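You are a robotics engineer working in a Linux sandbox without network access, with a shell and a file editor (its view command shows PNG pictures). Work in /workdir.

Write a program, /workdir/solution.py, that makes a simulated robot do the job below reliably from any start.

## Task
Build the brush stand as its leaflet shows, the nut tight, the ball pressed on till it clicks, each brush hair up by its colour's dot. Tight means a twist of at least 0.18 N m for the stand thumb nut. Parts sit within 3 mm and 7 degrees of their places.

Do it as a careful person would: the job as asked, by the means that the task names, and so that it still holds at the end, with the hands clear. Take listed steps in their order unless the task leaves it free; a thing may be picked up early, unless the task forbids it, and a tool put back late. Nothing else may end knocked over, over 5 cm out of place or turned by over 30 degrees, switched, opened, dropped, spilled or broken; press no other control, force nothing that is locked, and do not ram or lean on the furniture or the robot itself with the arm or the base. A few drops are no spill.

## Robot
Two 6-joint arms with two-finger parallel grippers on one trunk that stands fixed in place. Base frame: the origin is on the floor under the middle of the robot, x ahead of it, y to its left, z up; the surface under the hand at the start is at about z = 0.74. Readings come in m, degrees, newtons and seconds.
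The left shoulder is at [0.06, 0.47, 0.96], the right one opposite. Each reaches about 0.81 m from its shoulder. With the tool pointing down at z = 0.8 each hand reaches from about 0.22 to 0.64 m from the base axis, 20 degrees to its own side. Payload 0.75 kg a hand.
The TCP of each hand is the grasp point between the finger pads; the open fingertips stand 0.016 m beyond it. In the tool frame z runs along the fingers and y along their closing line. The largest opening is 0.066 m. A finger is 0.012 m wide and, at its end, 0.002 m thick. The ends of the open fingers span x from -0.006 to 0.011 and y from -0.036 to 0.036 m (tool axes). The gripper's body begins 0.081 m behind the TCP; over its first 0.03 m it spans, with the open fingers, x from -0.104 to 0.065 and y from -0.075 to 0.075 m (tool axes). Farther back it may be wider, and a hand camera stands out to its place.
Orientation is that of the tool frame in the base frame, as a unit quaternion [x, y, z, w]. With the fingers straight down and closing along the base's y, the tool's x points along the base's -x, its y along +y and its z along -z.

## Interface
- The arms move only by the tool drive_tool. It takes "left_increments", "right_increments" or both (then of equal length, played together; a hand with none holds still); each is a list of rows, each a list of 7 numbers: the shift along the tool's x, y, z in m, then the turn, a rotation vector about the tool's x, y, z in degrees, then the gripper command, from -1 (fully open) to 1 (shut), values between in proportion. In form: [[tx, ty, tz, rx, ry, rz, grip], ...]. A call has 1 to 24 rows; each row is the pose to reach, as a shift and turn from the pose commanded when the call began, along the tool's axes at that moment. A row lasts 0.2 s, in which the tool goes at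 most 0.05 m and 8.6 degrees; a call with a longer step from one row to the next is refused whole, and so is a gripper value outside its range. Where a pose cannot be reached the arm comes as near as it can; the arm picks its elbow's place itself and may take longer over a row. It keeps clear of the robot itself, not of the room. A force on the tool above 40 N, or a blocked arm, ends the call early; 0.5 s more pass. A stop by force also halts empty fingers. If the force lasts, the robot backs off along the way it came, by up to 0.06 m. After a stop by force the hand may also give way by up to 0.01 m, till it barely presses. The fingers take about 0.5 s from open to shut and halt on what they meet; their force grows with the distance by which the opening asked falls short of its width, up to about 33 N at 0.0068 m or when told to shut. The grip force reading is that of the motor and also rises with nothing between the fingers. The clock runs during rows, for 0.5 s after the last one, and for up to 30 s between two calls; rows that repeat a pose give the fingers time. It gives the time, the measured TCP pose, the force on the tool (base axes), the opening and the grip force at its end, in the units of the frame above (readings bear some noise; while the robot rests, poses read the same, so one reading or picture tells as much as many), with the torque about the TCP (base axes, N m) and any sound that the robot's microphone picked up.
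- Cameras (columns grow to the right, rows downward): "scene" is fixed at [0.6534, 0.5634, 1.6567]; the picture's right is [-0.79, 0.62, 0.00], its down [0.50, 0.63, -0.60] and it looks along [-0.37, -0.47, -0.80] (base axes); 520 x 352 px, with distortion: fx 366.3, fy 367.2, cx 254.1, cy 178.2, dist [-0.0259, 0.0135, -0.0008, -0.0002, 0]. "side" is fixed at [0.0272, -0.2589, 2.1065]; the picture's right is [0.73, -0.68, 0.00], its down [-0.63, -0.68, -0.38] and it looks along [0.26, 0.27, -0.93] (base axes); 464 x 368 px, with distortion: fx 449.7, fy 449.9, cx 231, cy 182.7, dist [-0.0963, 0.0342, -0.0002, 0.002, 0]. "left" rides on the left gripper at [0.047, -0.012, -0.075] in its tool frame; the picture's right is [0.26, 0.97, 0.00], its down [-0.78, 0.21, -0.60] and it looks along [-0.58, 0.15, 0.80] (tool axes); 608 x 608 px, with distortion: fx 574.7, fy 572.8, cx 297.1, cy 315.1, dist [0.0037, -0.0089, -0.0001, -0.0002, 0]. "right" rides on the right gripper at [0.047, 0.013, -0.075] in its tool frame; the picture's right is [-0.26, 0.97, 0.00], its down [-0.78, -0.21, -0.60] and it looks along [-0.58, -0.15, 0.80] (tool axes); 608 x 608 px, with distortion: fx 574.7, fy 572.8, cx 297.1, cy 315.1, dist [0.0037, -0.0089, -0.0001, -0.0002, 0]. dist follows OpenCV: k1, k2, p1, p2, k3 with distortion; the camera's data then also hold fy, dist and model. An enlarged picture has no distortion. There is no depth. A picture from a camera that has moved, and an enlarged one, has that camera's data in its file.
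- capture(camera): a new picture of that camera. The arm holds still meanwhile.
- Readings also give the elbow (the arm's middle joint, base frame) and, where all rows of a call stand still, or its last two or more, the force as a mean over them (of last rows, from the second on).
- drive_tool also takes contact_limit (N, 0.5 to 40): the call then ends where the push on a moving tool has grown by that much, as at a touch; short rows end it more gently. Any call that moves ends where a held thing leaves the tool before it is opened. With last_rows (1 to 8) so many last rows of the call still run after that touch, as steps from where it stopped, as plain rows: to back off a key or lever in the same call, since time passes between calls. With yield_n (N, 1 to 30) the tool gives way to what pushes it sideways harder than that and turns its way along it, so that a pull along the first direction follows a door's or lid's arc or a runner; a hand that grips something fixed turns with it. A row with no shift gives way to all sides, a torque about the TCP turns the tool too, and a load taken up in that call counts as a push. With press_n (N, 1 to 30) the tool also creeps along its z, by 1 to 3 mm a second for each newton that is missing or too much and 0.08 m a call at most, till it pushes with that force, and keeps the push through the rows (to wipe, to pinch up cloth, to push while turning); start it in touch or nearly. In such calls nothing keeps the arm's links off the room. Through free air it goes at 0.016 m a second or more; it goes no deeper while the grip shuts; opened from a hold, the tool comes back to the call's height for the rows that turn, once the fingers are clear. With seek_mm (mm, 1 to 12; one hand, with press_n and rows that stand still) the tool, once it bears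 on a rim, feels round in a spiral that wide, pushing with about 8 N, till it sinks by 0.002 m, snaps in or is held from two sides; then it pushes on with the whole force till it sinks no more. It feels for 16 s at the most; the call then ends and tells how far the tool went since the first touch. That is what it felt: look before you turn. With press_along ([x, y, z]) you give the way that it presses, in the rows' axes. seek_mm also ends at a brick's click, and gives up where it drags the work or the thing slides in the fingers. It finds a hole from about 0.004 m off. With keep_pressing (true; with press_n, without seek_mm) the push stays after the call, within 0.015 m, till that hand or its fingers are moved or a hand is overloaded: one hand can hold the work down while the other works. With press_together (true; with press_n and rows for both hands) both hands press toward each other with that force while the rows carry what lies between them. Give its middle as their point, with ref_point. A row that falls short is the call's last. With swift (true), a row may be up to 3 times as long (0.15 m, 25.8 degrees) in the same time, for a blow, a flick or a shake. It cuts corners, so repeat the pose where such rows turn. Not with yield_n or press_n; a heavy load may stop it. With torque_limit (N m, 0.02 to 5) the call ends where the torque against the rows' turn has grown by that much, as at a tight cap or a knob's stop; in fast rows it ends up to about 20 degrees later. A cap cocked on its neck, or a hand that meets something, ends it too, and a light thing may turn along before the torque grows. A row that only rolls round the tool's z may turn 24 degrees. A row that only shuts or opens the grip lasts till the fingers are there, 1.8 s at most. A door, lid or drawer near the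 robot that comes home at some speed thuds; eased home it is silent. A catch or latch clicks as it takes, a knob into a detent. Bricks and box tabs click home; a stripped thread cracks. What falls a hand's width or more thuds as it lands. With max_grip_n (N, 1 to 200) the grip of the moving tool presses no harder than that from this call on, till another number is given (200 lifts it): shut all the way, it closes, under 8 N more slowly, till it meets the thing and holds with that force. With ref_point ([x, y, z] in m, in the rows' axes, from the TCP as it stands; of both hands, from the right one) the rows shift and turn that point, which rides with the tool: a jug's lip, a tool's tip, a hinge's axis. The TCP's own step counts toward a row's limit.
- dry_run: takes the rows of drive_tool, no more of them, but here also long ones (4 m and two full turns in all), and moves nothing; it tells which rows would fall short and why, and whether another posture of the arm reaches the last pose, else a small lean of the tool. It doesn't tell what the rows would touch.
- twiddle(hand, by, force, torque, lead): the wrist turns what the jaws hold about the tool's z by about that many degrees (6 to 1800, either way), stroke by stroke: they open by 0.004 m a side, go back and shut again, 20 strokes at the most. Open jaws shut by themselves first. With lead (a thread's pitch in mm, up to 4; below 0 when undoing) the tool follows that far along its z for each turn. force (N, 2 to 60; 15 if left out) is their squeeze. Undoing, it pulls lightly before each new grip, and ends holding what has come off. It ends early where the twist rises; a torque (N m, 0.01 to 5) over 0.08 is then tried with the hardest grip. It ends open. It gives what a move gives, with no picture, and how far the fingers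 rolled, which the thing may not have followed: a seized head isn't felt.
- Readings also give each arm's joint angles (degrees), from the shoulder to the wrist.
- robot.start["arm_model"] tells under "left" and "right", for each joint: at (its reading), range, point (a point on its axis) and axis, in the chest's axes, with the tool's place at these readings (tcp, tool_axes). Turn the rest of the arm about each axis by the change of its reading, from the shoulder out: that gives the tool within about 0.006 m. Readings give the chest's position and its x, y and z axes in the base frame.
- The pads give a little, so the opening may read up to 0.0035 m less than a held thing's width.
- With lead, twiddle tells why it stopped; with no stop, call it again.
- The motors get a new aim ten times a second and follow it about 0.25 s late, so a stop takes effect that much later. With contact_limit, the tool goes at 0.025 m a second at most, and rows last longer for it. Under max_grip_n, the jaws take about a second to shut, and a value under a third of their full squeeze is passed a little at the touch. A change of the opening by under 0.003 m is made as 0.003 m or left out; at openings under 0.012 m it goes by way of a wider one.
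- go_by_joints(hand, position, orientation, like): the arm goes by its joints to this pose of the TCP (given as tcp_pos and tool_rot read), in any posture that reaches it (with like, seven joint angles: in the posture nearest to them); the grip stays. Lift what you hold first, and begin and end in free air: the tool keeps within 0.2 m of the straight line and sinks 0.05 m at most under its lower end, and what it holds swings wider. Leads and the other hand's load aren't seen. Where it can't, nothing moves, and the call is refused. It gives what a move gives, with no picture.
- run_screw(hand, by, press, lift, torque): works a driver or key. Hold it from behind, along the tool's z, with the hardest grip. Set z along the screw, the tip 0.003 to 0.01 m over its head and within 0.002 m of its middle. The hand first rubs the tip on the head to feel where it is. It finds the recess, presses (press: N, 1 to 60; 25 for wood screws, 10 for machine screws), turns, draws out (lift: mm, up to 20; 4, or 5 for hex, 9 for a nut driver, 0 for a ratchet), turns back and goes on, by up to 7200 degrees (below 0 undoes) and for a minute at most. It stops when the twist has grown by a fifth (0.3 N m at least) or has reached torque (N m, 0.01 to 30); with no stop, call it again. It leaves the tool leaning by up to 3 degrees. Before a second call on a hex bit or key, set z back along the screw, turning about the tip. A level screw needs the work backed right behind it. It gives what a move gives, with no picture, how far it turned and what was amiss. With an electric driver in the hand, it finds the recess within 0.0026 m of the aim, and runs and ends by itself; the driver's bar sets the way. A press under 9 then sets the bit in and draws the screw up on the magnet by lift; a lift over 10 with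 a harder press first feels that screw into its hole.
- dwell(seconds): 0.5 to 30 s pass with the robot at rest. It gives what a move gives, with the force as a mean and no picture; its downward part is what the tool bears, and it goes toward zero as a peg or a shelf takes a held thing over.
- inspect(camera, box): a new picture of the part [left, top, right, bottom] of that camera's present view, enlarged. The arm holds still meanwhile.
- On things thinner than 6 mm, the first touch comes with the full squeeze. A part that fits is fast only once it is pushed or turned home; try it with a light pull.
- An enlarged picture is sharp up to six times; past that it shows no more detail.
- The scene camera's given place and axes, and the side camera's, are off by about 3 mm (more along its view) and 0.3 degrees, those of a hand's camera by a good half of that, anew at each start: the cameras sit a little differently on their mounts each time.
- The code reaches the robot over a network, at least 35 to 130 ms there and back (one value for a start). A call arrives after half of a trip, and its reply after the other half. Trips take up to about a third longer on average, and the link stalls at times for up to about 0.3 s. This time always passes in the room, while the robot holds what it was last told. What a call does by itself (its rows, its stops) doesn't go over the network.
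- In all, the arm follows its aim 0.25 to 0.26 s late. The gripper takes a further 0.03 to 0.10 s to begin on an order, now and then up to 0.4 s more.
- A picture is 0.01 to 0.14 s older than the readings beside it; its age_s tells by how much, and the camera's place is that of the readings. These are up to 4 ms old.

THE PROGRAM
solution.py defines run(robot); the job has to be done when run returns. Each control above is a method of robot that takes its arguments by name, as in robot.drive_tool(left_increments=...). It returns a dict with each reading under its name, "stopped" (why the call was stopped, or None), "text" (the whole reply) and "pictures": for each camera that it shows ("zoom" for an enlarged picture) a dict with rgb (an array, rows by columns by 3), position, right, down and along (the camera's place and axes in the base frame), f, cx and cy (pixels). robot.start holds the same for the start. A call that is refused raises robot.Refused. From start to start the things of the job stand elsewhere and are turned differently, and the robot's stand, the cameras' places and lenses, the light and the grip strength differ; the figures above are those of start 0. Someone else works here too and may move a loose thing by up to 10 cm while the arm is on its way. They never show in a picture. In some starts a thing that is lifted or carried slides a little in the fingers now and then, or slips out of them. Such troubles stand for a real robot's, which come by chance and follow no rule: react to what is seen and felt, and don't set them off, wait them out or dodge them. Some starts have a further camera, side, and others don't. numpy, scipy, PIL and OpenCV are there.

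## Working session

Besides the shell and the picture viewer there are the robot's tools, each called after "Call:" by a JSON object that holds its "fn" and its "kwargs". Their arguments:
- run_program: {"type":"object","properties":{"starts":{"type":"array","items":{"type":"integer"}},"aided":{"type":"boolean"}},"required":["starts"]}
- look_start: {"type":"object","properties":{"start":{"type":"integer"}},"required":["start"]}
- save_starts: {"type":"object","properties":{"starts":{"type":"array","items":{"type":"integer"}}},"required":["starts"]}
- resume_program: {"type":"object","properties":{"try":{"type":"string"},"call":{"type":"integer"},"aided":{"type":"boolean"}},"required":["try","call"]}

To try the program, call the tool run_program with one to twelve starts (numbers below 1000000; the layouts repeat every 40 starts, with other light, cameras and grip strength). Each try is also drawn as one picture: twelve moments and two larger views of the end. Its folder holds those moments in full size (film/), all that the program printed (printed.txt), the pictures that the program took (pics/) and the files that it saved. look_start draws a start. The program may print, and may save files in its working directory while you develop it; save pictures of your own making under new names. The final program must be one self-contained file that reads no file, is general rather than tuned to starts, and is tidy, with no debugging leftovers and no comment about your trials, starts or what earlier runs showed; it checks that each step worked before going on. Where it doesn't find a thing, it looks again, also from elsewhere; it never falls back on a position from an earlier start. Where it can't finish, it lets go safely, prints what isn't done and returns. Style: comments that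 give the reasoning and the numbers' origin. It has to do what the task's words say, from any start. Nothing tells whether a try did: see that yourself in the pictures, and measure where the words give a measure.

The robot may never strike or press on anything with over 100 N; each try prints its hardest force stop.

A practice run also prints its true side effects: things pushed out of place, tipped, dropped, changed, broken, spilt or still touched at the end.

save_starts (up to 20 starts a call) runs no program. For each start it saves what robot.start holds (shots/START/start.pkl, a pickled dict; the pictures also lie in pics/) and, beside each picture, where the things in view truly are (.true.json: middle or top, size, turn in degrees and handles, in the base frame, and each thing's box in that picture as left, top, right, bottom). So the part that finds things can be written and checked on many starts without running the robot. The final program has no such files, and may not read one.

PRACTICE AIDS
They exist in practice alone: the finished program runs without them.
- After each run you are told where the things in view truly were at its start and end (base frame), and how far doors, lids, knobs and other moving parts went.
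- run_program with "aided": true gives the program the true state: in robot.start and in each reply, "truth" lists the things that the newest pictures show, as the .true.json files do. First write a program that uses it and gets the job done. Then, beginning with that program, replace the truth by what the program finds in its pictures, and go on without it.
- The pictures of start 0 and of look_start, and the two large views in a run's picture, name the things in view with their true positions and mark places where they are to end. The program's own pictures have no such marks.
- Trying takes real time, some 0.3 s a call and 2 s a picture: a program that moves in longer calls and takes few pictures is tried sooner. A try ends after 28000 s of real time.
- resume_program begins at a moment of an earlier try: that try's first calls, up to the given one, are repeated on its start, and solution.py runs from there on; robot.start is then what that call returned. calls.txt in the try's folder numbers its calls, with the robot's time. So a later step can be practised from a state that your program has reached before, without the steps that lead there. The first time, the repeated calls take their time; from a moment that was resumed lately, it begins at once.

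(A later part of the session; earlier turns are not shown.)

```bash
cd /workdir && cat src/g_finding.py src/h_planning.py
```

```text
# ---------------------------------------------------------------------------
# Finding things
# ---------------------------------------------------------------------------

CELL = 2.5 * MM


def find_dots(view):
    """The coloured dots that show on white ground: (place on the foot, pixel)."""
    least = view.rgb.min(2)
    ground = cv2.morphologyEx(least, cv2.MORPH_CLOSE, np.ones((51, 51)))
    spots = ((least < 0.68 * ground) & (view.free > 0)).astype(np.uint8)
    dots = []
    for outline in cv2.findContours(spots, cv2.RETR_LIST, cv2.CHAIN_APPROX_NONE)[0]:
        if len(outline) < 16:
            continue
        centre, sides, _ = cv2.fitEllipse(outline)
        size = max(sides) / view.scale(view.at_height(centre, MAT + 14 * MM))
        if not 9 * MM < size < 18 * MM or cv2.contourArea(outline) < 0.92 * math.pi * sides[0] * sides[1] / 4:
            continue
        white = np.median(view.colours(centre + 1.4 * (outline[:, 0] - centre)), axis=0)
        hue, saturation, _ = hsv(255 * view.colours(np.array(centre)) / np.maximum(white, 1))
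        if hsv(white)[1] < 0.42:
            index = 1 if saturation < 0.25 else min(range(2, 8), key=lambda k: abs(wrap(hue - PAINTS[COLOURS[k]][0], 360)))
            dots.append((station(index, 65 * MM, 14 * MM), centre))
    return dots


def find_foot(shape, view):
    """A fit of the foot in one view, begun from its dots; or None."""
    dots = find_dots(view)
    if len(dots) < 4:
        return None
    places, pixels = (np.array(column) for column in zip(*dots))
    seen = view.at_height(pixels, MAT + 14 * MM)
    guesses = []
    for a, b in itertools.combinations(range(len(dots)), 2):
        rotation = about_z(heading(seen[a] - seen[b]) - heading(places[a] - places[b]))
        frame = pose(rotation, (seen[a] + seen[b] - rotation @ (places[a] + places[b])) / 2)
        guesses.append((frame, np.linalg.norm(apply(frame, places) - seen, axis=1) < 14 * MM))
    frame, good = max(guesses, key=lambda guess: guess[1].sum())
    if good.sum() < 4:
        return None
    doubt = np.array([0.03] * 3 + [3 * DEG] * 3)

    def misfit(step):
        return np.r_[(view.pixels(apply(nudged(frame, step * doubt), places[good])) - pixels[good]).ravel(), step]

    fit = Fit(shape, nudged(frame, least_squares(misfit, np.zeros(6)).x * doubt), [view], doubt, pivot=0 * Z, reach=4)
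    return fit if fit.support > 0.55 else None


class Sighting:
    """The foot as one picture shows it, for calibrating that picture's arm."""

    def __init__(self, view, fit):
        self.view, self.frame = view, fit.frame
        self.from_camera = inverse(view.frame) @ fit.frame
        lever = np.eye(6)
        lever[:3, 3:] = np.cross(np.eye(3), fit.frame[:3, 3] - view.eye).T
        # Readings are steady to 0.1 mm and about a milliradian.
        noise = lever @ np.diag([0.12 * MM] * 3 + [0.0007] * 3) ** 2 @ lever.T
        self.weight = np.linalg.inv(np.linalg.cholesky(np.linalg.inv(fit.information) + noise))

    def misfit(self, foot):
        arm = self.view.arm
        seen = arm.corrected(self.view.reported, self.view.joints) @ arm.true_mount @ self.from_camera
        return self.weight @ difference(seen, foot)


def calibrate(arms, sightings):
    """Set the arms' errors so that all sightings agree on one level foot: (its pose, each one's misfit)."""
    def foot(values):
        return pose(about_z(values[2]), (values[0], values[1], MAT))

    def misfit(values):
        for arm, errors in zip(arms, values[3:].reshape(len(arms), -1)):
            arm.set_errors(errors * ERROR_SIZES)
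        return np.concatenate([values[3:]] + [sighting.misfit(foot(values)) for sighting in sightings])

    last = sightings[-1].frame
    guess = np.concatenate([last[:2, 3], [heading(last[:, 0])]] + [arm.errors / ERROR_SIZES for arm in arms])
    values = least_squares(misfit, guess, method="lm", xtol=1e-4).x
    return foot(values), np.linalg.norm(misfit(values)[len(values) - 3:].reshape(-1, 6), axis=1)


def votes(views, paint, points):
    """In what share of the views that show them these points have that paint."""
    shown, painted = np.zeros((2, *points.shape[:-1]), np.float32)
    for view in views:
        pixels = view.pixels(points)
        shown += (here := view.shows(pixels))
        painted[here] += view.painted(paint, pixels[here])
    return painted / (shown + 0.3)


def find_patch(views, paint, cells, pattern, yaws):
    """The level pose in which a pattern (weights for points about its origin) best matches the paint."""
    shares, patch = votes(views, paint, cells), grid((0.7, 1.0), CELL)
    found = []
    for yaw in yaws:
        scores = cv2.filter2D(shares, -1, np.float32(pattern(patch @ about_z(yaw))), borderType=cv2.BORDER_CONSTANT)
        found.append((scores.max(), pose(about_z(yaw), cells.reshape(-1, 3)[scores.argmax()])))
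    return max(found, key=first)[1]


def find_board(views, guess):
    """The middle of the board's top: a grey rectangle with wood all round it."""
    def pattern(points):
        beyond = (abs(points[..., :2]) - np.divide(BOARD_SIDES, 2)).max(-1)
        return np.clip(-beyond / CELL, -1, 1) * (abs(beyond) < 0.02)

    return find_patch(views, "grey", guess[:3, 3] + grid((0.6, 1.1), CELL), pattern,
                      heading(guess[:, 0]) + np.arange(-20, 20, 0.5) * DEG)


def find_leaflet(views, board):
    """The leaflet's face, from its lower edge: the line behind the board where the table turns white."""
    def pattern(points):
        beyond = np.maximum(-points[..., 0], abs(points[..., 1]) - LEAFLET_SIDES[1] / 2)
        return np.clip(-beyond / CELL, -1, 1) * (abs(beyond) < 0.02) * (points[..., 0] < 0.03)

    cells = apply(board, (0.31, 0, TABLE - MAT)) + grid((0.3, 1.1), CELL)
    edge = find_patch(views, "white", cells, pattern, np.arange(-40, 40) * DEG)
    return Thing("leaflet", Block((*LEAFLET_SIDES, 0.02)),
                 edge @ pose(about_y(LEAFLET_LEAN - math.pi / 2)) @ pose(position=(LEAFLET_SIDES[0] / 2, 0, -0.01)))


def ground(points, things):
    """These points, dropped onto whatever level thing is under them."""
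    heights = [thing.frame[2, 3] + thing.shape.top(apply(inverse(thing.frame), points))
               for thing in things if thing.axis[2] > 0.99]
    return points + (np.max(heights, axis=0, initial=TABLE) - points[..., 2])[..., None] * Z


def taken_up(points, things):
    """Which points lie in or within 2 mm of one of the things."""
    near = np.zeros(points.shape[:-1], bool)
    for thing in things:
        near |= thing.shape.distance(apply(inverse(thing.frame), points)) < 2 * MM
    return near


def clearest(views, points, others):
    """The views in the order of how fully and from how near they show these points."""
    return sorted(views, key=lambda view: norm(view.eye - points[0]) - view.sees(points, others).mean())


def resting(shape, rotation, spot):
    """The pose of a shape so turned that lies with its middle over this spot."""
    frame = pose(rotation, spot) @ pose(position=-shape.middle)
    return shifted(frame, (spot[2] - apply(frame, shape.skin)[:, 2].min()) * Z)


def rest_turns(part, step):
    """The ways in which a part may be turned when at rest."""
    for lean in part.rests:
        span = 90 if part.keyed else 1 if lean % math.pi == 0 else 180 if part.reversible and lean > 1 else 360
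        for azimuth in range(0, span, step):
            yield about_z(azimuth * DEG) @ about_y(lean)


def likeness(part, frame, views, others):
    """How well a pose explains the views that show it, by paint and by edges: from 0 to about 1."""
    scores = []
    for view in clearest(views, apply(frame, part.coat[::len(part.coat) // 20]), others)[:8]:
        hull = cv2.convexHull(np.float32(view.pixels(apply(frame, part.coat))), returnPoints=False)[:, 0]
        rim = around(part.coat[hull], 60)[0]
        core = rim * Z if part.slender else part.shape.middle
        seen = view.sees(apply(frame, core + 0.7 * (rim - core)), others)
        if seen.mean() > (0.25 if part.slender else 0.6):
            inner, outer, outside = (view.painted(part.paint, view.pixels(apply(frame, core + share * (rim - core))))
                                     [seen].mean() for share in (0.5, 0.8, 1.8 if part.slender else 1.3))
            edges = 2 * match(part.shape, frame, view, 2 * MM, others)[0]
            scores.append(edges * (0.3 + 0.35 * (inner + outer)) * (1 - 0.5 * outside))
    return sum(scores) / (len(scores) + 0.4)


def find_compact(part, views, cells, others):
    """Guesses of a part's pose on these cells of the ground: where its paint shows, its outline is tried."""
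    def tries(spot, view, step):
        return sorted((match(shape, resting(shape, rotation, spot), view, 0.8 * shape.size, others, Z)
                       for rotation in rest_turns(part, step if shape.mesh is None else 360)), key=first, reverse=True)

    shape, spots = part.shape, []
    shares = votes(views, part.paint, cells + shape.middle)
    shares[taken_up(cells, [thing for thing in others if thing.paint == part.paint])] *= 0.3
    # A patch counts for less where its paint goes on all round it.
    size = 2 * round(0.7 * shape.radius / CELL) + 1
    density = cv2.blur(shares, (size, size)) - 0.7 * cv2.blur(shares, (3 * size, 3 * size))
    while (best := density.max()) > 0.22 and len(spots) < (120 if part.keyed else 12):
        row, column = divmod(int(density.argmax()), density.shape[1])
        cv2.circle(density, (column, row), round(shape.size / CELL), 0, -1)
        spot = cells[row, column]
        clear = clearest(views, circle(spot + shape.middle, 1.5 * shape.radius, 8)[0], others)
        spots.append((tries(spot, clear[0], 45)[0][0] * (1 + best), spot, clear))
    for _, spot, clear in sorted(spots, key=first, reverse=True)[:4]:
        for _, guess in tries(spot, clear[0], 15)[:2]:
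            yield Fit(shape, guess, [view for view in clear if view.arm is clear[0].arm][:3],
                      [6 * MM] * 3 + [8 * DEG] * 3, others).frame


def streak_ends(paint, views):
    """Pairs of points between which a rod of this paint may run.

    A streak in a view spans a plane, and two such planes cut in a line.
    """
    streaks = []
    for view in views:
        for outline in cv2.findContours(view.painted(paint) * view.free, cv2.RETR_LIST, cv2.CHAIN_APPROX_SIMPLE)[0]:
            centre, (width, length), angle = cv2.minAreaRect(outline)
            if width > length:
                width, length, angle = length, width, angle + 90
            if length > max(25, 2.5 * width) and width > 4:
                ends = view.rays(centre + np.outer((-0.5, 0.5), length * level((angle + 90) * DEG)[:2]))
                streaks.append([view.eye, unit(np.cross(*ends)), *ends])
    streaks = np.reshape(streaks, (-1, 4, 3))
    eyes, normals, rays = streaks[:, 0], streaks[:, 1], streaks[:, 2:]
    a, b = np.nonzero(abs(normals @ normals.T) < 0.97)
    ranges = ((eyes[b] - eyes[a]) * normals[b]).sum(1)[:, None] / ((rays[a] * normals[b, None]).sum(2) + 1e-9)
    ends = (eyes[a, None] + ranges[..., None] * rays[a])[((0.05 < ranges) & (ranges < 0.8)).all(1)]
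    return np.vstack([ends, ends[:, ::-1]])


def find_slender(part, views, holes, others):
    """Guesses of a brush's pose: standing in one of the holes, or with its ferrule at the end of a streak."""
    length = part.coat[:, 2].max()
    ends = np.vstack([holes[:, None] + (0 * Z, length * Z), streak_ends(part.paint, views)])
    axes = unit(ends[:, 1] - ends[:, 0])
    tips = ends[:, 1] - length * axes
    points = tips[:, None] + np.linspace(0.25, 0.97, 10)[:, None] * length * axes[:, None]
    scores = np.zeros(len(tips))
    for view in views:
        aside = 9 * MM * unit(np.cross(axes[:, None], points - view.eye))
        on, left, right = (view.painted(part.paint, view.pixels(points + sense * aside)) for sense in (0, -1, 1))
        scores += (view.shows(view.pixels(points)) * np.where(on, ~(left | right), -0.2)).sum(1)
    scores[(points[..., 2].min(1) < TABLE - 5 * MM) | (taken_up(points, others).mean(1) > 0.5)] = 0
    for among in (len(holes), None, None, None):
        if scores[best := scores[:among].argmax()] > 0:
            scores[np.linalg.norm(points - points[best], axis=2).max(1) < 8 * MM] = 0
            tip, axis = tips[best], axes[best]
            misses = np.linalg.norm(np.cross(holes - tip, axis), axis=1)
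            if abs(axis[2]) > 0.99 and misses.min() < 10 * MM:
                axis = axis * np.sign(axis[2])
                tip = tip + axis * ((holes[misses.argmin()] - tip) @ axis)
            yield Fit(part.shape, pose(swing(Z, axis), tip), clearest(views, points[best], others)[:8],
                      [2 * MM] * 3 + [2 * DEG] * 3, others, reach=4).frame


def find_parts(parts, views, cells, holes, others):
    """Give those of the parts that the views show their poses: the surest first, and no two in one place."""
    cells, candidates = ground(cells, others), []
    for part in parts:
        frames = find_slender(part, views, holes, others) if part.slender else find_compact(part, views, cells, others)
        candidates += [(likeness(part, frame, views, others), part, frame) for frame in frames]
    for score, part, frame in sorted(candidates, key=first, reverse=True):
        rivals = [thing for thing in (*others, *parts) if isinstance(thing, Part) and thing.frame is not None]
        if score > 0.4 and part.frame is None and taken_up(apply(frame, part.coat), rivals).mean() < 0.55:
            part.frame = frame


def aligned(part, frame, view, reach, others):
    """A guess slid to match one view: along the ground or, if that is seen edge on, across the line of sight."""
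    steep = unit(apply(frame, part.shape.middle) - view.eye)[2] < -0.3 and not part.slender
    shift = (match(part.shape, frame, view, reach, others, Z if steep else None)[1] - frame)[:3, 3]
    # A brush's sides tell nothing about a shift along it.
    return shifted(frame, shift - part.slender * (shift @ frame[:3, 2]) * frame[:3, 2])


def examine(part, guess, views, others):
    """A part's pose from enlarged views, begun from a guess.

    All views together give its place. Its lean shows only in details finer than
    their calibration, so each way of resting is tried on each view by itself.
    """
    def score(frame):
        fits = [Fit(shape, match(shape, frame, view, 2.5 * MM, others)[1], [view], [1 * MM] * 3 + [1e-4, 1e-4, 2 * DEG],
                    others, reach=4) for view in views]
        return sum(fit.hits - 0.5 * fit.count for fit in fits)

    shape = part.shape
    free = max((Fit(shape, aligned(part, guess, view, 12 * MM, others), views, [4 * MM] * 3 + [5 * DEG] * 3, others, reach=14)
                for view in views), key=lambda fit: fit.hits).frame
    if part.slender:
        return free
    middle = apply(free, shape.middle)
    frames = [pose(rotation, middle) @ pose(position=-shape.middle) for rotation in rest_turns(part, 15)]
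    # It may also lean on something, as the free fit has it; a ring of eight holes leaves that unsure by 45 degrees.
    odd = [free] + [free @ pose(about_z(45 * DEG))] * part.keyed
    best = max([(score(frame), frame) for frame in frames] + [(score(frame) - 12, frame) for frame in odd], key=first)[1]
    return Fit(shape, best, views, [2 * MM] * 3 + [1e-4, 1e-4, 3 * DEG], others, reach=10).frame


# ---------------------------------------------------------------------------
# Choosing an arm and a grip that suit both ends of a move
# ---------------------------------------------------------------------------

# The pads pinch a part's axis 6 mm behind the fingertips.
PINCH = 6 * MM
# From this far back along the fingers the camera sees a part above the fingertips.
BACK_OFF = 45 * MM


def holding(part, azimuth, slant, shallow=False):
    """The tool's pose in the frame of a part that it holds, a fingertip's lower corner at the part's floor.

    In a shallow grip that corner stays 1.3 mm inside the part, so that one lying flat can be taken.
    """
    sine, cosine = abs(math.sin(slant)), abs(math.cos(slant))
    depth = (part.shape.radius - 1.3 * MM - 5.6 * MM * cosine) / max(sine, 0.5) if shallow and part.slender else PINCH
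    height = (max(part.floor, 1.3 * MM) if shallow else part.floor) + depth * cosine + 5.6 * MM * sine
    return pose(tool_axes(azimuth, slant), height * Z) @ pose(position=(-FINGER_MIDDLE, 0, depth - FINGER_TIP))


def behind(tool, distance):
    return tool @ pose(position=-distance * Z)


def strain(path):
    """How unfit postures are for fine work: near full stretch, wrist nearly straight, or much twisted."""
    path = np.array(path)
    return (max(0, 3 - path[:, 2].min() / (20 * DEG)) + max(0, 2.5 - abs(path[:, 4]).min() / (10 * DEG))
            + 0.15 * abs(path[:, 3]).max() + 0.1 * abs(path[:, 5]).max())


class Stance:
    """A posture that holds a part at rest, with the ways from there upward and back along the fingers."""

    def __init__(self, arm, part, frame, grip, joints, up, back, things):
        self.arm, self.part, self.frame = arm, part, frame
        self.azimuth, self.slant, self.shallow = grip
        self.hold = holding(part, self.azimuth * DEG, self.slant * DEG, self.shallow)
        self.joints, self.above, self.behind = joints, up[-1], back[-1]
        self.path, self.things = [joints, *back, *up], things
        self.strain = strain(self.path)
        self.opening = None

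    def crowding(self):
        """The cost of the best opening for the fingers here, which it also sets; infinite if none fits."""
        # In a shallow grip the fingertips are meant to touch the ground.
        margin = -0.8 * MM if self.shallow else 1 * MM
        if gap(self.arm.balls(self.joints, self.part.width), self.things) < margin:
            return math.inf
        close = [thing for thing in self.things if thing.close] + [Thing("itself", self.part.shape, self.frame)]
        strangers = [thing for thing in self.things if not thing.close]
        least = math.inf
        for play, cost in ((14 * MM, 0), (7 * MM, 0.7)):
            room = 12 * MM
            for joints in self.path:
                balls = self.arm.balls(joints, self.part.width + play)
                room = min(room, gap(balls, strangers)) if gap(balls, close) > margin else 0
                if room < 2 * MM:
                    break
            else:
                if (cost := cost + 3 * (1 - room / (12 * MM))) < least:
                    least, self.opening = cost, self.part.width + play
            if least <= 0.7:
                break
        return least


def headroom(part, frame, things):
    """How far above this pose a part is clear, by 3 mm, of the post or hole that it stands on or in."""
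    tops = ground(frame[:3, 3] + grid((18 * MM, 18 * MM), 3 * MM), things)[..., 2]
    return max(tops.max() - apply(frame, part.shape.skin)[:, 2].min(), 0) + 3 * MM


def stances(arms, part, frames, slants, shallow=False):
    """All stances within reach for a part in one of these poses. Azimuths and slants are whole degrees."""
    found, things = [], [thing for thing in arms[0].obstacles() if thing is not part]
    for frame in frames:
        lift = max(headroom(part, frame, things) + 14 * MM, 30 * MM)
        for slant, azimuth in itertools.product(slants, range(0, 360, 10)):
            tool = frame @ holding(part, azimuth * DEG, slant * DEG, shallow)
            for arm in arms if tool[2, 2] < 0.05 else ():
                for joints in arm.solutions(tool):
                    up = arm.straight(joints, shifted(tool, lift * Z), 15 * MM)
                    if up and (back := arm.straight(joints, behind(tool, BACK_OFF), 15 * MM)):
                        found.append(Stance(arm, part, frame, (azimuth, slant, shallow), joints, up, back, things))
    return found


def best_move(starts, ends):
    """The best two stances, one of each, that have the same grip; None if there are none."""
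    pairs, alike = [], collections.defaultdict(list)
    for end in ends:
        alike[end.arm, end.slant].append(end)
    for start in starts:
        for end in alike[start.arm, start.slant]:
            if not start.part.keyed or (start.azimuth - end.azimuth) % 90 == 0:
                effort = 0.5 * start.strain + end.strain + 0.1 * abs(start.joints - end.joints).sum()
                pairs.append((effort + 0.03 * abs(end.slant - end.part.slants[0]), start, end))
    least, best = math.inf, None
    for cost, start, end in sorted(pairs, key=first):
        if cost < least and cost + end.crowding < least and cost + end.crowding + start.crowding < least:
            least, best = cost + end.crowding + start.crowding, (start, end)
    return best


def vantage(arm, points, screens, wish, avoid=()):
    """A posture from which the camera sees these points past the screens.

    wish gives the cost of a direction of view, and avoid is room to be left free.
    """
    target, options, things = np.mean(points, axis=0), [], [*arm.surroundings(), *avoid]
    for distance, azimuth, tilt in itertools.product((0.17, 0.22, 0.28, 0.36), range(-75, 76, 15), (-15, 0, 15, 30, 42)):
        tool = arm.looking(target, distance, heading(target - arm.shoulder) + azimuth * DEG, tilt * DEG)
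        if (joints := arm.reach(tool)) is not None:
            eye = (tool @ arm.mount)[:3, 3]
            options.append((wish(unit(target - eye)) + 3 * distance + 0.05 * abs(joints - arm.joints).sum(), joints, eye))
    least, best = math.inf, None
    for cost, joints, eye in sorted(options, key=first):
        if cost < least:
            sights = [np.pad(np.linspace(point, eye, 60)[4:], ((0, 0), (0, 1))) for point in points]
            cost += 3 * np.mean([gap(sight, screens) < 2 * MM for sight in sights])
            if cost < least and gap(arm.balls(joints), things) > 20 * MM:
                least, best = cost, joints
    if best is None:
        raise Trouble(f"the {arm.side} arm has nowhere to look from")
    return best
```

```bash
cd /workdir && cat src/i_bench.py
```

```text
# ---------------------------------------------------------------------------
# The bench: what is where, and the looking that keeps this true
# ---------------------------------------------------------------------------

class Bench:
    def __init__(self, robot):
        self.robot = robot
        self.foot = Thing("foot", foot_shape(), close=True, paint="white")
        self.foot_doubtful = False
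        self.stack, self.brushes = stack_parts(), brush_parts()
        self.parts = self.stack + self.brushes
        _, _, self.sockets, _, self.guide, _, self.nut, self.ball = self.stack
        # Until the bench has been seen, all the room up to a standing brush's hair counts as taken.
        self.fixtures = [Thing("unknown", Block((1.0, 1.6, 0.2)), pose(position=(0.65, 0, TABLE + 0.105)))]
        self.board = None
        self.arms = left, right = [Arm(robot, side, self.obstacles) for side in ("left", "right")]
        left.other, right.other = right, left
        self.chance = np.random.default_rng(0)

    def others(self, *but):
        return [thing for thing in (self.foot, *self.fixtures, *self.parts) if thing.frame is not None and thing not in but]

    def obstacles(self):
        return self.others(*(arm.load for arm in self.arms))

    def stand(self):
        return [self.foot] + [part for part in self.stack if part.fitted]

    def place_of(self, part):
        """Where a part belongs. A brush follows the holes, for the discs have some play on the post."""
        seat = self.foot.frame @ part.seat
        if not (part.slender and self.guide.fitted):
            return seat
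        low, high = (min((apply(disc.frame, station(k, HOLE_RING, 3 * MM)) for k in range(8)),
                         key=lambda hole: norm(hole - seat[:3, 3])) for disc in (self.sockets, self.guide))
        return pose(None, (*(low + high)[:2] / 2, seat[2, 3]))

    def nearer_arm(self, point):
        """The arm nearer to a point, with its fingers out of the picture and the other arm out of its way."""
        arm = min(self.arms, key=lambda arm: norm(arm.shoulder - point))
        arm.other.park()
        arm.open()
        return arm

    # -- the survey

    def overlook(self, arm, target):
        """A picture of a place from high above, as steep as the arm can reach."""
        arm.open()
        for tilt in range(-15, 50, 10):
            joints = arm.reach(arm.looking(target, 0.42, heading(target - arm.shoulder), tilt * DEG))
            if joints is not None and gap(arm.balls(joints), arm.surroundings()) > 10 * MM:
                arm.travel(joints)
                break
        return arm.look()

    def sweep(self, arm, shift=0 * Z):
        """Overlapping pictures of an arm's half of the bench."""
        rows = (0.02, 0.18, 0.34) if arm.side == "left" else (-0.08, -0.22, -0.36)
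        views = [self.overlook(arm, self.foot.frame[:3, 3] + shift * (1, arm.sign, 0) + (x, y, 0))
                 for k, y in enumerate(rows) for x in (-0.15, 0.08)[::(-1) ** k]]
        arm.park()
        return views

    def circle_foot(self, arm):
        """Pictures of the foot from postures as unlike each other as can be had."""
        target, things, options = apply(self.foot.frame, 40 * MM * Z), arm.surroundings(), []
        for distance, azimuth, tilt, roll in self.chance.uniform((0.22, -50, 0, -60), (0.42, 50, 50, 60), (600, 4)):
            azimuth = heading(target - arm.shoulder) + azimuth * DEG
            joints = arm.reach(arm.looking(target, distance, azimuth, tilt * DEG, roll * DEG, row=-0.1))
            if joints is not None and gap(arm.balls(joints), things) > 20 * MM:
                options.append((distance, joints))
        if not options:
            raise Trouble(f"the {arm.side} arm can't get a view of the foot")
        options = np.array([joints for _, joints in sorted(options, key=first)[:60]])
        weights, chosen, views = (3, 3, 2, 1, 1, 1), [arm.joints], []
        for _ in range(8):
            chosen.append(options[cdist(options * weights, np.multiply(chosen, weights)).min(1).argmax()])
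        for joints in sorted(chosen[1:], key=lambda joints: joints[3]):
            arm.travel(joints)
            views.append(arm.look())
        return views

    def survey(self):
        """Calibrate both arms on the foot, whose dots make a good target, and find everything else."""
        views, sightings = [], []

        def take_in(new):
            views.extend(new)
            sightings.extend(Sighting(view, fit) for view in new if (fit := find_foot(self.foot.shape, view)))
            if sightings:
                self.foot.frame, _ = calibrate(self.arms, sightings)

        for arm in self.arms:
            arm.set_errors(0 * arm.errors)
            arm.park()
        for y, x in itertools.product((0, 0.25, -0.2), (0.5, 0.3)):
            if not sightings:
                take_in([self.overlook(self.arms[0], np.array([x, y, MAT]) + self.chance.uniform(-0.03, 0.03, 3))])
        if not sightings:
            raise Trouble("the foot is not to be seen")
        for arm in self.arms:
            take_in(self.circle_foot(arm))
            take_in(self.sweep(arm))
        # A sound sighting misfits by 2 to 5 standard deviations. A few worse ones
        # are bad fits; more of them mean that the foot was moved meanwhile.
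        for _ in range(5):
            self.foot.frame, misfits = calibrate(self.arms, sightings)
            if misfits.max() < 8:
                break
            del sightings[misfits.argmax()]
        if misfits.max() > 20 or any(sum(sighting.view.arm is arm for sighting in sightings) < 5 for arm in self.arms):
            raise Trouble("the views of the foot don't agree")
        # The foot stands 3 cm beyond the board's middle, unless it has been moved.
        self.board = self.foot.frame @ pose(position=-0.03 * X)
        for view in views:
            view.arm.mount_doubt = 1.5 * MM
            view.relocate()
            view.balance(self.board)
        self.board = find_board(views, self.board)
        self.fixtures = [*furniture(), *board_fixtures(self.board), find_leaflet(views, self.board)]
        self.find(self.parts, views)

    # -- finding things again

    def find(self, parts, views, sides=(0.49, 1.1)):
        """Look for parts on and round the board: the large ones first, for they may hide the small."""
        for view in views:
            view.balance(self.board)
        cells = apply(self.board, 0.04 * X) + grid(sides, CELL)
        holes = np.array([*rack_holes(self.board), *(self.place_of(brush)[:3, 3] for brush in self.brushes if self.guide.fitted)])
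        for kind in ((True, False), (False, True), (False, False)):
            find_parts([part for part in parts if (part.keyed, part.slender) == kind], views, cells, holes, self.others())

    def take_stock(self):
        """Find all loose parts anew, each time from somewhat other places. Those not seen keep their last place."""
        self.arms[1].park()
        shift = self.chance.uniform((-0.07, -0.04, 0), (0.07, 0.12, 0))
        views = [view for arm in self.arms for view in self.sweep(arm, shift)]
        before = {part: part.frame for part in self.parts if not part.fitted}
        for part in before:
            part.frame, part.doubtful = None, part.doubtful or not part.slender
        self.find(list(before), views, (0.56, 1.4))
        for part, frame in before.items():
            if part.frame is None:
                part.frame, part.doubtful = frame, True

    def views_round(self, points, radius, screens):
        """Three enlarged pictures of a place, from low down and from directions unlike each other."""
        def wish(direction):
            return 2 * abs(direction[2] + 0.55) + 4 * max((direction @ unit(middle - view.eye) for view in views), default=0)

        middle, views = np.mean(points, axis=0), []
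        arm = self.nearer_arm(middle)
        for _ in range(3):
            arm.travel(vantage(arm, points, screens, wish))
            views.append(arm.look_closely(middle, radius))
            views[-1].balance(self.board)
        return views

    def confirm(self, part):
        """Look closely where a part is believed to be. If it is there, take its exact pose; else forget its place."""
        guess, part.frame = part.frame, None
        if guess is None:
            return False
        others, part.frame = self.others(), guess
        points = apply(guess, [0.5 * part.shape.middle, 1.5 * part.shape.middle])
        views = self.views_round(points, part.shape.size + 18 * MM, others)
        frame = examine(part, guess, views, others)
        part.frame = frame if likeness(part, frame, views, others) > 0.4 else None
        return part.frame is not None

    def locate(self, part):
        """Find a part: where it was last, at its place, round about, or else anywhere on the bench."""
        last = self.place_of(part) if part.frame is None else part.frame
        if self.confirm(part):
            return
        if 0 < norm((last - self.place_of(part))[:2, 3]) < 10 * MM:
            part.frame = shifted(self.place_of(part), part.drop * Z)
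            if self.confirm(part):
                return
        spot = np.array([*last[:2, 3], MAT])
        arm = self.nearer_arm(spot)
        self.find([part], [self.overlook(arm, target) for target in circle(spot, 0.11, 5)[0]])
        if self.confirm(part):
            return
        self.take_stock()
        if not self.confirm(part):
            raise Trouble(f"the {part.name} is not to be seen")

    def locate_stand(self):
        """Find the foot again, with all that is on it."""
        stand = self.stand()
        riders = stand + [brush for brush in self.brushes if brush.fitted]
        shape, others = Group(stand), self.others(*stand)

        def settle(frame):
            move = pose(about_z(heading(frame[:, 0])), (*frame[:2, 3], MAT)) @ inverse(self.foot.frame)
            for thing in riders:
                thing.frame = move @ thing.frame

        arm = self.nearer_arm(self.foot.middle)
        for target in circle(self.foot.middle, 0.06, 5)[0]:
            if fit := find_foot(shape, self.overlook(arm, target)):
                settle(fit.frame)
                break
        views = self.views_round([self.foot.middle], 0.11, self.others(*riders))
        fit = Fit(shape, self.foot.frame, views, [3 * MM] * 3 + [1e-4, 1e-4, 2 * DEG], others, pivot=0 * Z, reach=10)
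        if fit.support < 0.45:
            raise Trouble("the stand is not to be seen")
        settle(fit.frame)
        self.foot_doubtful = False

    # -- measuring from close by

    def measure(self, part, views, reach):
        """Refine the pose of a part at rest that is within reach of where it is believed to be."""
        others, lean = self.others(part), (2 if part.slender or part.keyed else 0.3) * DEG
        guesses = (part.frame, aligned(part, part.frame, views[-1], reach, others))
        fit = max((Fit(part.shape, guess, views, [3 * MM, 3 * MM, 1.5 * MM, lean, lean, 5 * DEG], others, reach=10)
                   for guess in guesses), key=lambda fit: fit.hits)
        # Where nothing is, grain and chance edges give a support of up to a third.
        if fit.support < 0.42:
            raise Trouble(f"the {part.name} is not where it should be")
        part.frame = fit.frame

    def stand_shift(self, view):
        """How far from its known place a view shows the stand, which is the error left in that view's pose."""
        stand = self.stand()
        fit = Fit(Group(stand), self.foot.frame, [view], [0.5 * MM] * 3 + [1e-4] * 3, self.others(*stand), reach=10)
        shift = (fit.frame - self.foot.frame)[:3, 3]
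        if fit.count > 100 and (fit.support < 0.35 or norm(shift[:2]) > 3 * MM):
            self.foot_doubtful = True
            raise Trouble("the stand has moved")
        return shift * (fit.hits > 60)

    def watch(self, arm, views):
        """Measure how the load sits in the hand; it may have slid or swivelled between the pads."""
        part, tool, others = arm.load, arm.tool, self.others(arm.load)
        pinch = apply(inverse(arm.in_hand), (FINGER_MIDDLE, 0, FINGER_TIP - PINCH))

        def fit_from(guess):
            return Fit(part.shape, guess, views, [1 * MM, 0.5 * MM, 1 * MM, 0.7 * DEG, 3 * DEG, 2 * DEG], others,
                       axes=tool[:3, :3], pivot=pinch, reach=10)

        fit = fit_from(tool @ arm.in_hand)
        if fit.support < 0.75:
            # Each step swings the part's far end by about 3 mm.
            at_pinch, step = tool @ arm.in_hand @ pose(position=pinch), 3 * MM / part.shape.size * tool[:3, 1]
            guesses = [nudged(at_pinch, np.r_[0 * Z, k * step]) @ pose(position=-pinch) for k in range(-6, 7)]
            slid = max((fit_from(aligned(part, guess, views[-1], 8 * MM, others)) for guess in guesses), key=lambda fit: fit.hits)
            fit = slid if slid.hits > 1.15 * fit.hits else fit
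        if fit.support < 0.42 or not arm.holds(part):
            raise Trouble(f"the {part.name} has slipped")
        part.frame, arm.in_hand = fit.frame, inverse(tool) @ fit.frame
```

```bash
cd /workdir && cat src/j_job.py src/z_run.py
```

```text
# ---------------------------------------------------------------------------
# The job
# ---------------------------------------------------------------------------

class Job(Bench):
    def __init__(self, robot):
        super().__init__(robot)
        self.tight = self.clicked = False
        self.taken_from = None

    # -- planning a move

    def free_spots(self, part):
        """A few places on the board with room for a part and the fingers, those nearest both arms first."""
        room = part.shape.size + 15 * MM
        spots = apply(self.board, grid(np.subtract(BOARD_SIDES, 2 * room), 15 * MM).reshape(-1, 3))
        for thing in self.others(part):
            if thing.name not in ("table", "board"):
                spots = spots[thing.shape.distance(apply(inverse(thing.frame), spots + 5 * MM * Z)) > room + 15 * MM]
        chosen = []
        for spot in sorted(spots, key=lambda spot: sum((norm(spot - arm.shoulder) - 0.45) ** 2 for arm in self.arms)):
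            if all(norm(spot - other) > 0.08 for other in chosen):
                chosen.append(spot)
        return chosen[:5]

    def halts(self, part):
        """Sets of poses in which a part can be put down for a new grip, the most nearly upright first."""
        if part.slender:
            yield [shifted(self.place_of(brush), part.drop * Z) for brush in self.brushes if not brush.fitted]
        spots = self.free_spots(part)
        for lean in part.rests[int(part.slender):]:
            # Left leaning sideways or towards the robot, it is easy to take again from its top end.
            yield [resting(part.shape, about_z(azimuth * DEG) @ about_y(lean), spot)
                   for spot in spots for azimuth in ((90, 180, 270) if lean else (0,))]

    def plan(self, part):
        """The two stances of a part's next move: to its place or, if no one grip suits both ends, to a halt."""
        seat = shifted(self.place_of(part), part.drop * Z)
        # The lean of a round part is known well enough only when it stands on its flat.
        steady = part.axis[2] > 0.94 or part.reversible or part.slender
        for shallow in (False, True):
            ends = stances(self.arms, part, [seat], part.slants, shallow)
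            if steady and (move := best_move(stances(self.arms, part, part.either_way(), part.slants, shallow), ends)):
                return move
            starts = [start for start in stances(self.arms, part, part.either_way(), range(-170, 180, 10), shallow)
                      if start.crowding < math.inf]
            arms, slants = [arm for arm in self.arms if any(start.arm is arm for start in starts)], {start.slant for start in starts}
            for frames in self.halts(part) if starts else ():
                frames = [frame for frame in frames
                          if frame[2, 2] < 0.99 or best_move(stances(self.arms, part, [frame], part.slants, shallow), ends)]
                if move := best_move(starts, stances(arms, part, frames, slants, shallow)):
                    return move
        raise Trouble(f"no grip reaches the {part.name}")

    def stance_at(self, part, slants, swing_by=0.0):
        """The best stance at a fitted part from which the hand can also turn so far either way about the post."""
        def free(stance, angle):
            path = stance.arm.arc(stance.joints, self.foot.middle, angle)
            return (len(path) >= abs(angle) / (6 * DEG) and strain([stance.joints, *path]) < 3
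                    and all(gap(stance.arm.balls(joints, stance.opening), strangers) > 10 * MM for joints in path))

        strangers = [thing for thing in self.others(part) if not thing.close]
        for stance in sorted(stances(self.arms, part, [part.frame], slants),
                             key=lambda stance: stance.strain + 0.03 * abs(stance.slant - slants[0])):
            if stance.crowding < math.inf and free(stance, swing_by) and free(stance, -swing_by):
                return stance
        raise Trouble(f"no grip reaches the {part.name}")

    # -- picking and placing

    def approach(self, stance):
        """Put the open fingers round a part, looking twice on the way in."""
        arm, part = stance.arm, stance.part
        part.frame, part.doubtful = stance.frame, True
        arm.other.park()
        arm.open(stance.opening + 10 * MM)
        arm.travel(stance.behind)
        views = [arm.look()]
        self.measure(part, views, 8 * MM)
        moved = difference(part.frame @ stance.hold, stance.frame @ stance.hold)
        if norm(moved[:3]) > 6 * MM or norm(moved[3:]) > 10 * DEG:
            raise Trouble(f"the {part.name} has been moved")
        arm.open(stance.opening)
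        arm.slide(behind(part.frame @ stance.hold, 14 * MM), 7 * MM)
        views.append(arm.look())
        self.measure(part, views, 2 * MM)
        arm.move_to(part.frame @ stance.hold)

    def pick(self, start):
        arm, part = start.arm, start.part
        self.approach(start)
        if start.shallow:
            arm.follow([arm.aim], push=2.5)
        arm.shut()
        if not arm.holds(part):
            raise Trouble(f"the fingers missed the {part.name}")
        # The pads have drawn its axis into the plane between them.
        held = inverse(arm.tool) @ part.frame
        pinch = apply(start.hold, (FINGER_MIDDLE, 0, FINGER_TIP - PINCH)) * Z
        held = pose(swing(held[:3, 2], held[:3, 2] * (1, 0, 1)) @ held[:3, :3], apply(held, pinch) * (1, 0, 1))
        arm.load, arm.in_hand, self.taken_from = part, held @ pose(position=-pinch), start
        arm.move_by((arm.forward(start.above) - arm.forward(start.joints))[:3, 3], 7 * MM)

    def post_watcher(self, end, tip):
        """Have the other arm look on from the side, for a hand's own camera can't see a brush's tip."""
        arm, side = end.arm, (end.frame @ end.hold)[:3, 1]
        room = [arm.bulk(joints) for joints in (end.above, end.joints, end.behind)]
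        arm.other.open()
        arm.other.travel(vantage(arm.other, [tip + rise * Z for rise in (5 * MM, 30 * MM, 60 * MM)], self.obstacles() + room[:1],
                                 lambda direction: 3 * (1 - abs(direction @ side)) + 2 * abs(direction[2] + 0.45), room))

    def views_of(self, arm, part, point):
        """A picture by the working hand and, of a brush, one by the arm that looks on."""
        return [arm.look()] + ([arm.other.look_closely(point + 30 * MM * Z, 80 * MM)] if part.slender else [])

    def hover(self, arm, goal):
        """Bring the load to a pose by eye; the pose as it was met is returned."""
        part = arm.load
        at_stand = norm((goal - self.foot.frame)[:2, 3]) < 0.05
        # The rod's chamfer takes in a bore from 1.4 mm off, and the holes a brush's tip from 3 mm.
        tolerance = 1.5 * MM if part.slender else 0.9 * MM if at_stand else 4 * MM
        for _ in range(4):
            part.frame = arm.tool @ arm.in_hand
            views = self.views_of(arm, part, goal[:3, 3])
            self.watch(arm, views)
            seen = shifted(goal, self.stand_shift(views[-1])) if at_stand else goal
            miss = difference(seen, part.frame)
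            if norm(miss[:2]) < 1.2 * tolerance and abs(miss[2]) < 3 * MM and norm(miss[3:]) < 2.5 * DEG:
                break
            arm.home_in(seen, tolerance)
        return seen

    def lower(self, arm, height):
        """Lower the load to a height. False if it sticks on the way.

        The arm gives by about 1 mm a newton, so its lag behind the aim tells of a touch far better than the force does.
        """
        free, wiggles = difference(arm.tool, arm.aimed)[2], 0
        for _ in range(50):
            left = (arm.tool @ arm.in_hand)[2, 3] - height
            lag = difference(arm.tool, arm.aimed)[2] - free
            if left < 1.2 * MM and lag > 1.5 * MM or left < -1 * MM:
                return True
            wiggles = wiggles + 1 if lag > 3 * MM else 0
            if wiggles > 6:
                break
            if wiggles:
                arm.wiggle(min(wiggles, 3) * 0.8 * MM)
            else:
                arm.move_by(-min(8 * MM, left + 3 * MM - lag) * Z, 4 * MM, rest=0)
        return False

    def place(self, start, end):
        """Carry the load to its end stance, lower it there, let go and look at it."""
        arm, part = end.arm, end.part
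        # The part may be turned about its axis to suit the grip at this end.
        goal = end.frame @ end.hold @ inverse(start.hold)
        lift = headroom(part, goal, self.obstacles()) * Z
        arm.travel(end.above)
        if part.slender:
            self.post_watcher(end, goal[:3, 3] + lift)
        for tries_left in (2, 1, 0):
            above = self.hover(arm, shifted(goal, lift))
            if self.lower(arm, above[2, 3] - lift[2]) or not tries_left:
                break
            arm.move_by((above[2, 3] + 8 * MM - (arm.aimed @ arm.in_hand)[2, 3]) * Z)
        self.let_go(arm, end.opening)
        self.measure(part, self.views_of(arm, part, goal[:3, 3] + lift + 30 * MM * Z), 4 * MM)

    def let_go(self, arm, opening):
        if part := arm.load:
            part.frame = arm.tool @ arm.in_hand
            if not arm.holds(part):
                part.frame = resting(part.shape, part.frame[:3, :3], ground(part.middle, self.obstacles()))
        arm.load = None
        arm.open(opening)
        arm.slide(behind(arm.aimed, BACK_OFF), 8 * MM)

    def in_place(self, part):
        seat = self.place_of(part)
        miss = part.middle - apply(seat, part.shape.middle)
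        lean = min(between(frame[:3, 2], Z) for frame in part.either_way())
        return norm(miss[:2]) < (6 if part.slender else 3) * MM and -3 * MM < miss[2] < part.drop + 2.5 * MM and lean < 7 * DEG

    def fit(self, part):
        """Bring a part to its place, by way of halts if need be."""
        if self.foot_doubtful:
            self.locate_stand()
        part.fitted = False
        for _ in range(5):
            if part.doubtful or part.frame is None:
                self.locate(part)
            if not self.in_place(part):
                start, end = self.plan(part)
                self.pick(start)
                self.place(start, end)
            if self.in_place(part):
                part.fitted, part.doubtful = True, False
                if not part.slender:
                    self.centre(part)
                return
        raise Trouble(f"the {part.name} does not get to its place")

    def centre(self, part):
        """The post centres a part better than a picture can tell, so only its turn is taken as measured."""
        part.frame, part.close = pose(about_z(heading(part.frame[:, 0])), self.place_of(part)[:3, 3]), True

    # -- the nut and the ball

    def stroke(self, arm, angle, pieces=1):
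        """Grip, turn about the post, open and turn back. The greatest twist read on the way is returned."""
        back, twists = [arm.aim], []
        arm.shut()
        for _ in range(pieces):
            back += (path := arm.arc(arm.aim, self.foot.middle, angle / pieces))
            arm.follow(path, rest=0)
            twists.append(arm.twist)
        arm.open(self.nut.width + 10 * MM)
        arm.follow(back[-2::-1])
        return max(twists)

    def tighten(self):
        """Screw the nut down. The arms can't point straight down at the post, so the hand swings round it.

        The full grip slips on the nut at 0.25 to 0.3 N m, which makes it a torque wrench. The twist
        is read at rest, when it has already eased by a fifth, so a reading of TIGHT is on the safe side.
        """
        nut, seat = self.nut, self.place_of(self.nut)
        nut.frame = shifted(seat, nut.drop * Z)
        self.locate(nut)
        stance = self.stance_at(nut, nut.slants, 42 * DEG)
        arm, rest, idle, firm = stance.arm, None, None, 0
        self.approach(stance)
        grip, height = arm.aimed, nut.frame[2, 3]
        idle = arm.twist
        # The thread is 5.6 turns long: 24 long strokes.
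        for _ in range(36):
            arm.follow(arm.arc(arm.reach(shifted(grip, (nut.frame[2, 3] - height - 0.5 * MM) * Z), stance.joints),
                               self.foot.middle, 42 * DEG)[-1 if rest else 0:])
            rest = True
            twist = self.stroke(arm, -84 * DEG)
            self.measure(nut, [arm.look()], 2 * MM)
            if nut.frame[2, 3] - seat[2, 3] < (1.5 * MM if twist > 0.12 else 0.3 * MM):
                break
        else:
            raise Trouble("the nut does not run down its thread")
        # A long slip would walk the fingers off the nut, so the last strokes are short.
        arm.follow(arm.arc(arm.aim, self.foot.middle, -24 * DEG))
        idle = max(arm.twist, 0)
        for _ in range(24):
            firm += self.stroke(arm, -36 * DEG, 3) - idle >= TIGHT
            if firm == 4:
                break
        self.tight = firm > 1
        self.let_go(arm, stance.opening)
        self.centre(nut)
        if not self.tight:
            raise Trouble("the nut does not get tight")

    def true_up(self):
        """Tightening drags the discs round as far as their play goes; turn them back over the dots."""
        def skew():
            return wrap(heading(self.guide.frame[:, 0]) - heading(self.foot.frame[:, 0]), 45 * DEG)

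        stance = self.stance_at(self.guide, (45, 35, 55), 12 * DEG)
        arm = stance.arm
        self.approach(stance)
        for _ in range(4):
            if abs(skew()) < 1 * DEG:
                break
            # The discs follow by about a third of the hand's turn.
            self.stroke(arm, np.clip(-3 * skew(), -12 * DEG, 12 * DEG))
            self.measure(self.guide, [arm.look()], 2 * MM)
        self.let_go(arm, stance.opening)
        self.centre(self.guide)

    def press_ball(self):
        """Press with the shut fingertips on the ball's top, for between the pads it slips at 10 N."""
        stance = self.stance_at(self.ball, self.ball.slants[1:])
        arm = stance.arm
        top = apply(self.place_of(self.ball), (self.ball.shape.height + self.ball.drop) * Z)
        touch = pose((stance.frame @ stance.hold)[:3, :3], top) @ pose(position=(-FINGER_MIDDLE - 5 * MM, 0, -FINGER_TIP))
        arm.other.park()
        arm.travel(stance.above)
        arm.slide(shifted(touch, 12 * MM * Z))
        arm.shut()
        arm.slide(shifted(touch, 6 * MM * Z))
        arm.move_to(touch)
        # Push fits take up to 25 N, the joints' friction some more, and the robot stops at 40 N.
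        for push in range(7, 36, 4):
            if not any(arm.heard_snap for arm in self.arms):
                arm.follow([arm.aim], push=push)
        self.clicked = any(arm.heard_snap for arm in self.arms)
        arm.move_by(12 * MM * Z)
        self.let_go(arm, stance.opening)
        self.measure(self.ball, [arm.look()], 2 * MM)
        self.centre(self.ball)
        if not self.clicked:
            raise Trouble("the ball does not click")

    def measure_holes(self):
        """See where the stand and its holes have ended up."""
        self.locate_stand()
        stand = self.stand()
        views = self.views_round([self.sockets.middle, self.guide.middle], 75 * MM, self.others(*stand))
        for disc in (self.sockets, self.guide):
            disc.frame = Fit(disc.shape, disc.frame, views, [0.5 * MM] * 3 + [1e-4, 1e-4, 4 * DEG], self.others(disc), reach=14).frame
            self.centre(disc)

    # -- keeping going

    def recover(self):
        """Put back what a hand holds, and get the hands clear."""
        for arm in self.arms:
            arm.read(self.robot.dwell(seconds=1.0))
            if arm.load and arm.holds(arm.load):
                with contextlib.suppress(Trouble, self.robot.Refused):
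                    arm.move_by(headroom(arm.load, arm.tool @ arm.in_hand, self.obstacles()) * Z)
                    arm.other.park()
                    self.place(self.taken_from, self.taken_from)
            if arm.load and arm.holds(arm.load):
                # With no way back, it is set down on whatever is below.
                lowest = apply(arm.tool @ arm.in_hand, arm.load.shape.skin)[:, 2].min()
                with contextlib.suppress(Trouble, self.robot.Refused):
                    arm.move_by((TABLE - lowest) * Z, contact_limit=6)
            with contextlib.suppress(Trouble, self.robot.Refused):
                if arm.load or gap(arm.balls(arm.joints), self.obstacles()) < 15 * MM:
                    self.let_go(arm, arm.load.width + 8 * MM if arm.load else arm.opening + 8 * MM * (arm.grip == 1))

    def persist(self, step, *arguments, tries=6):
        """Do a step; after a trouble, look again and begin it anew. False if it never works."""
        for attempt in range(tries):
            try:
                if attempt == 2 and self.board is not None:
                    # Something else may have been moved into the way.
                    self.take_stock()
                step(*arguments)
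                return True
            except (Trouble, self.robot.Refused) as trouble:
                self.trouble = trouble
                self.recover()
        print(f"Gave up: {self.trouble}.")
        return False

    def build(self):
        if not (self.persist(self.survey, tries=2) and all(self.persist(self.fit, part) for part in self.stack[:-1])):
            return
        self.persist(self.tighten, tries=2)
        self.persist(self.true_up, tries=1)
        if self.persist(self.fit, self.ball):
            self.persist(self.press_ball, tries=2)
        self.persist(self.measure_holes, tries=2)
        # The racks are on the right, so the holes far from that arm are filled while the near ones are still empty.
        shoulder = self.arms[1].shoulder
        for brush in sorted(self.brushes, key=lambda brush: -norm(self.place_of(brush)[:3, 3] - shoulder)):
            self.persist(self.fit, brush)
        for arm in self.arms:
            self.persist(arm.park, tries=2)

    def undone(self):
        return ([f"the {part.name} is not in its place" for part in self.parts if not part.fitted]
                + ["the nut is not tight"] * (not self.tight) + ["the ball has not clicked"] * (not self.clicked))


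def run(robot):
    job = Job(robot)
    job.build()
    print("Not done: " + "; ".join(job.undone()) + "." if job.undone() else "The brush stand is built.")
```

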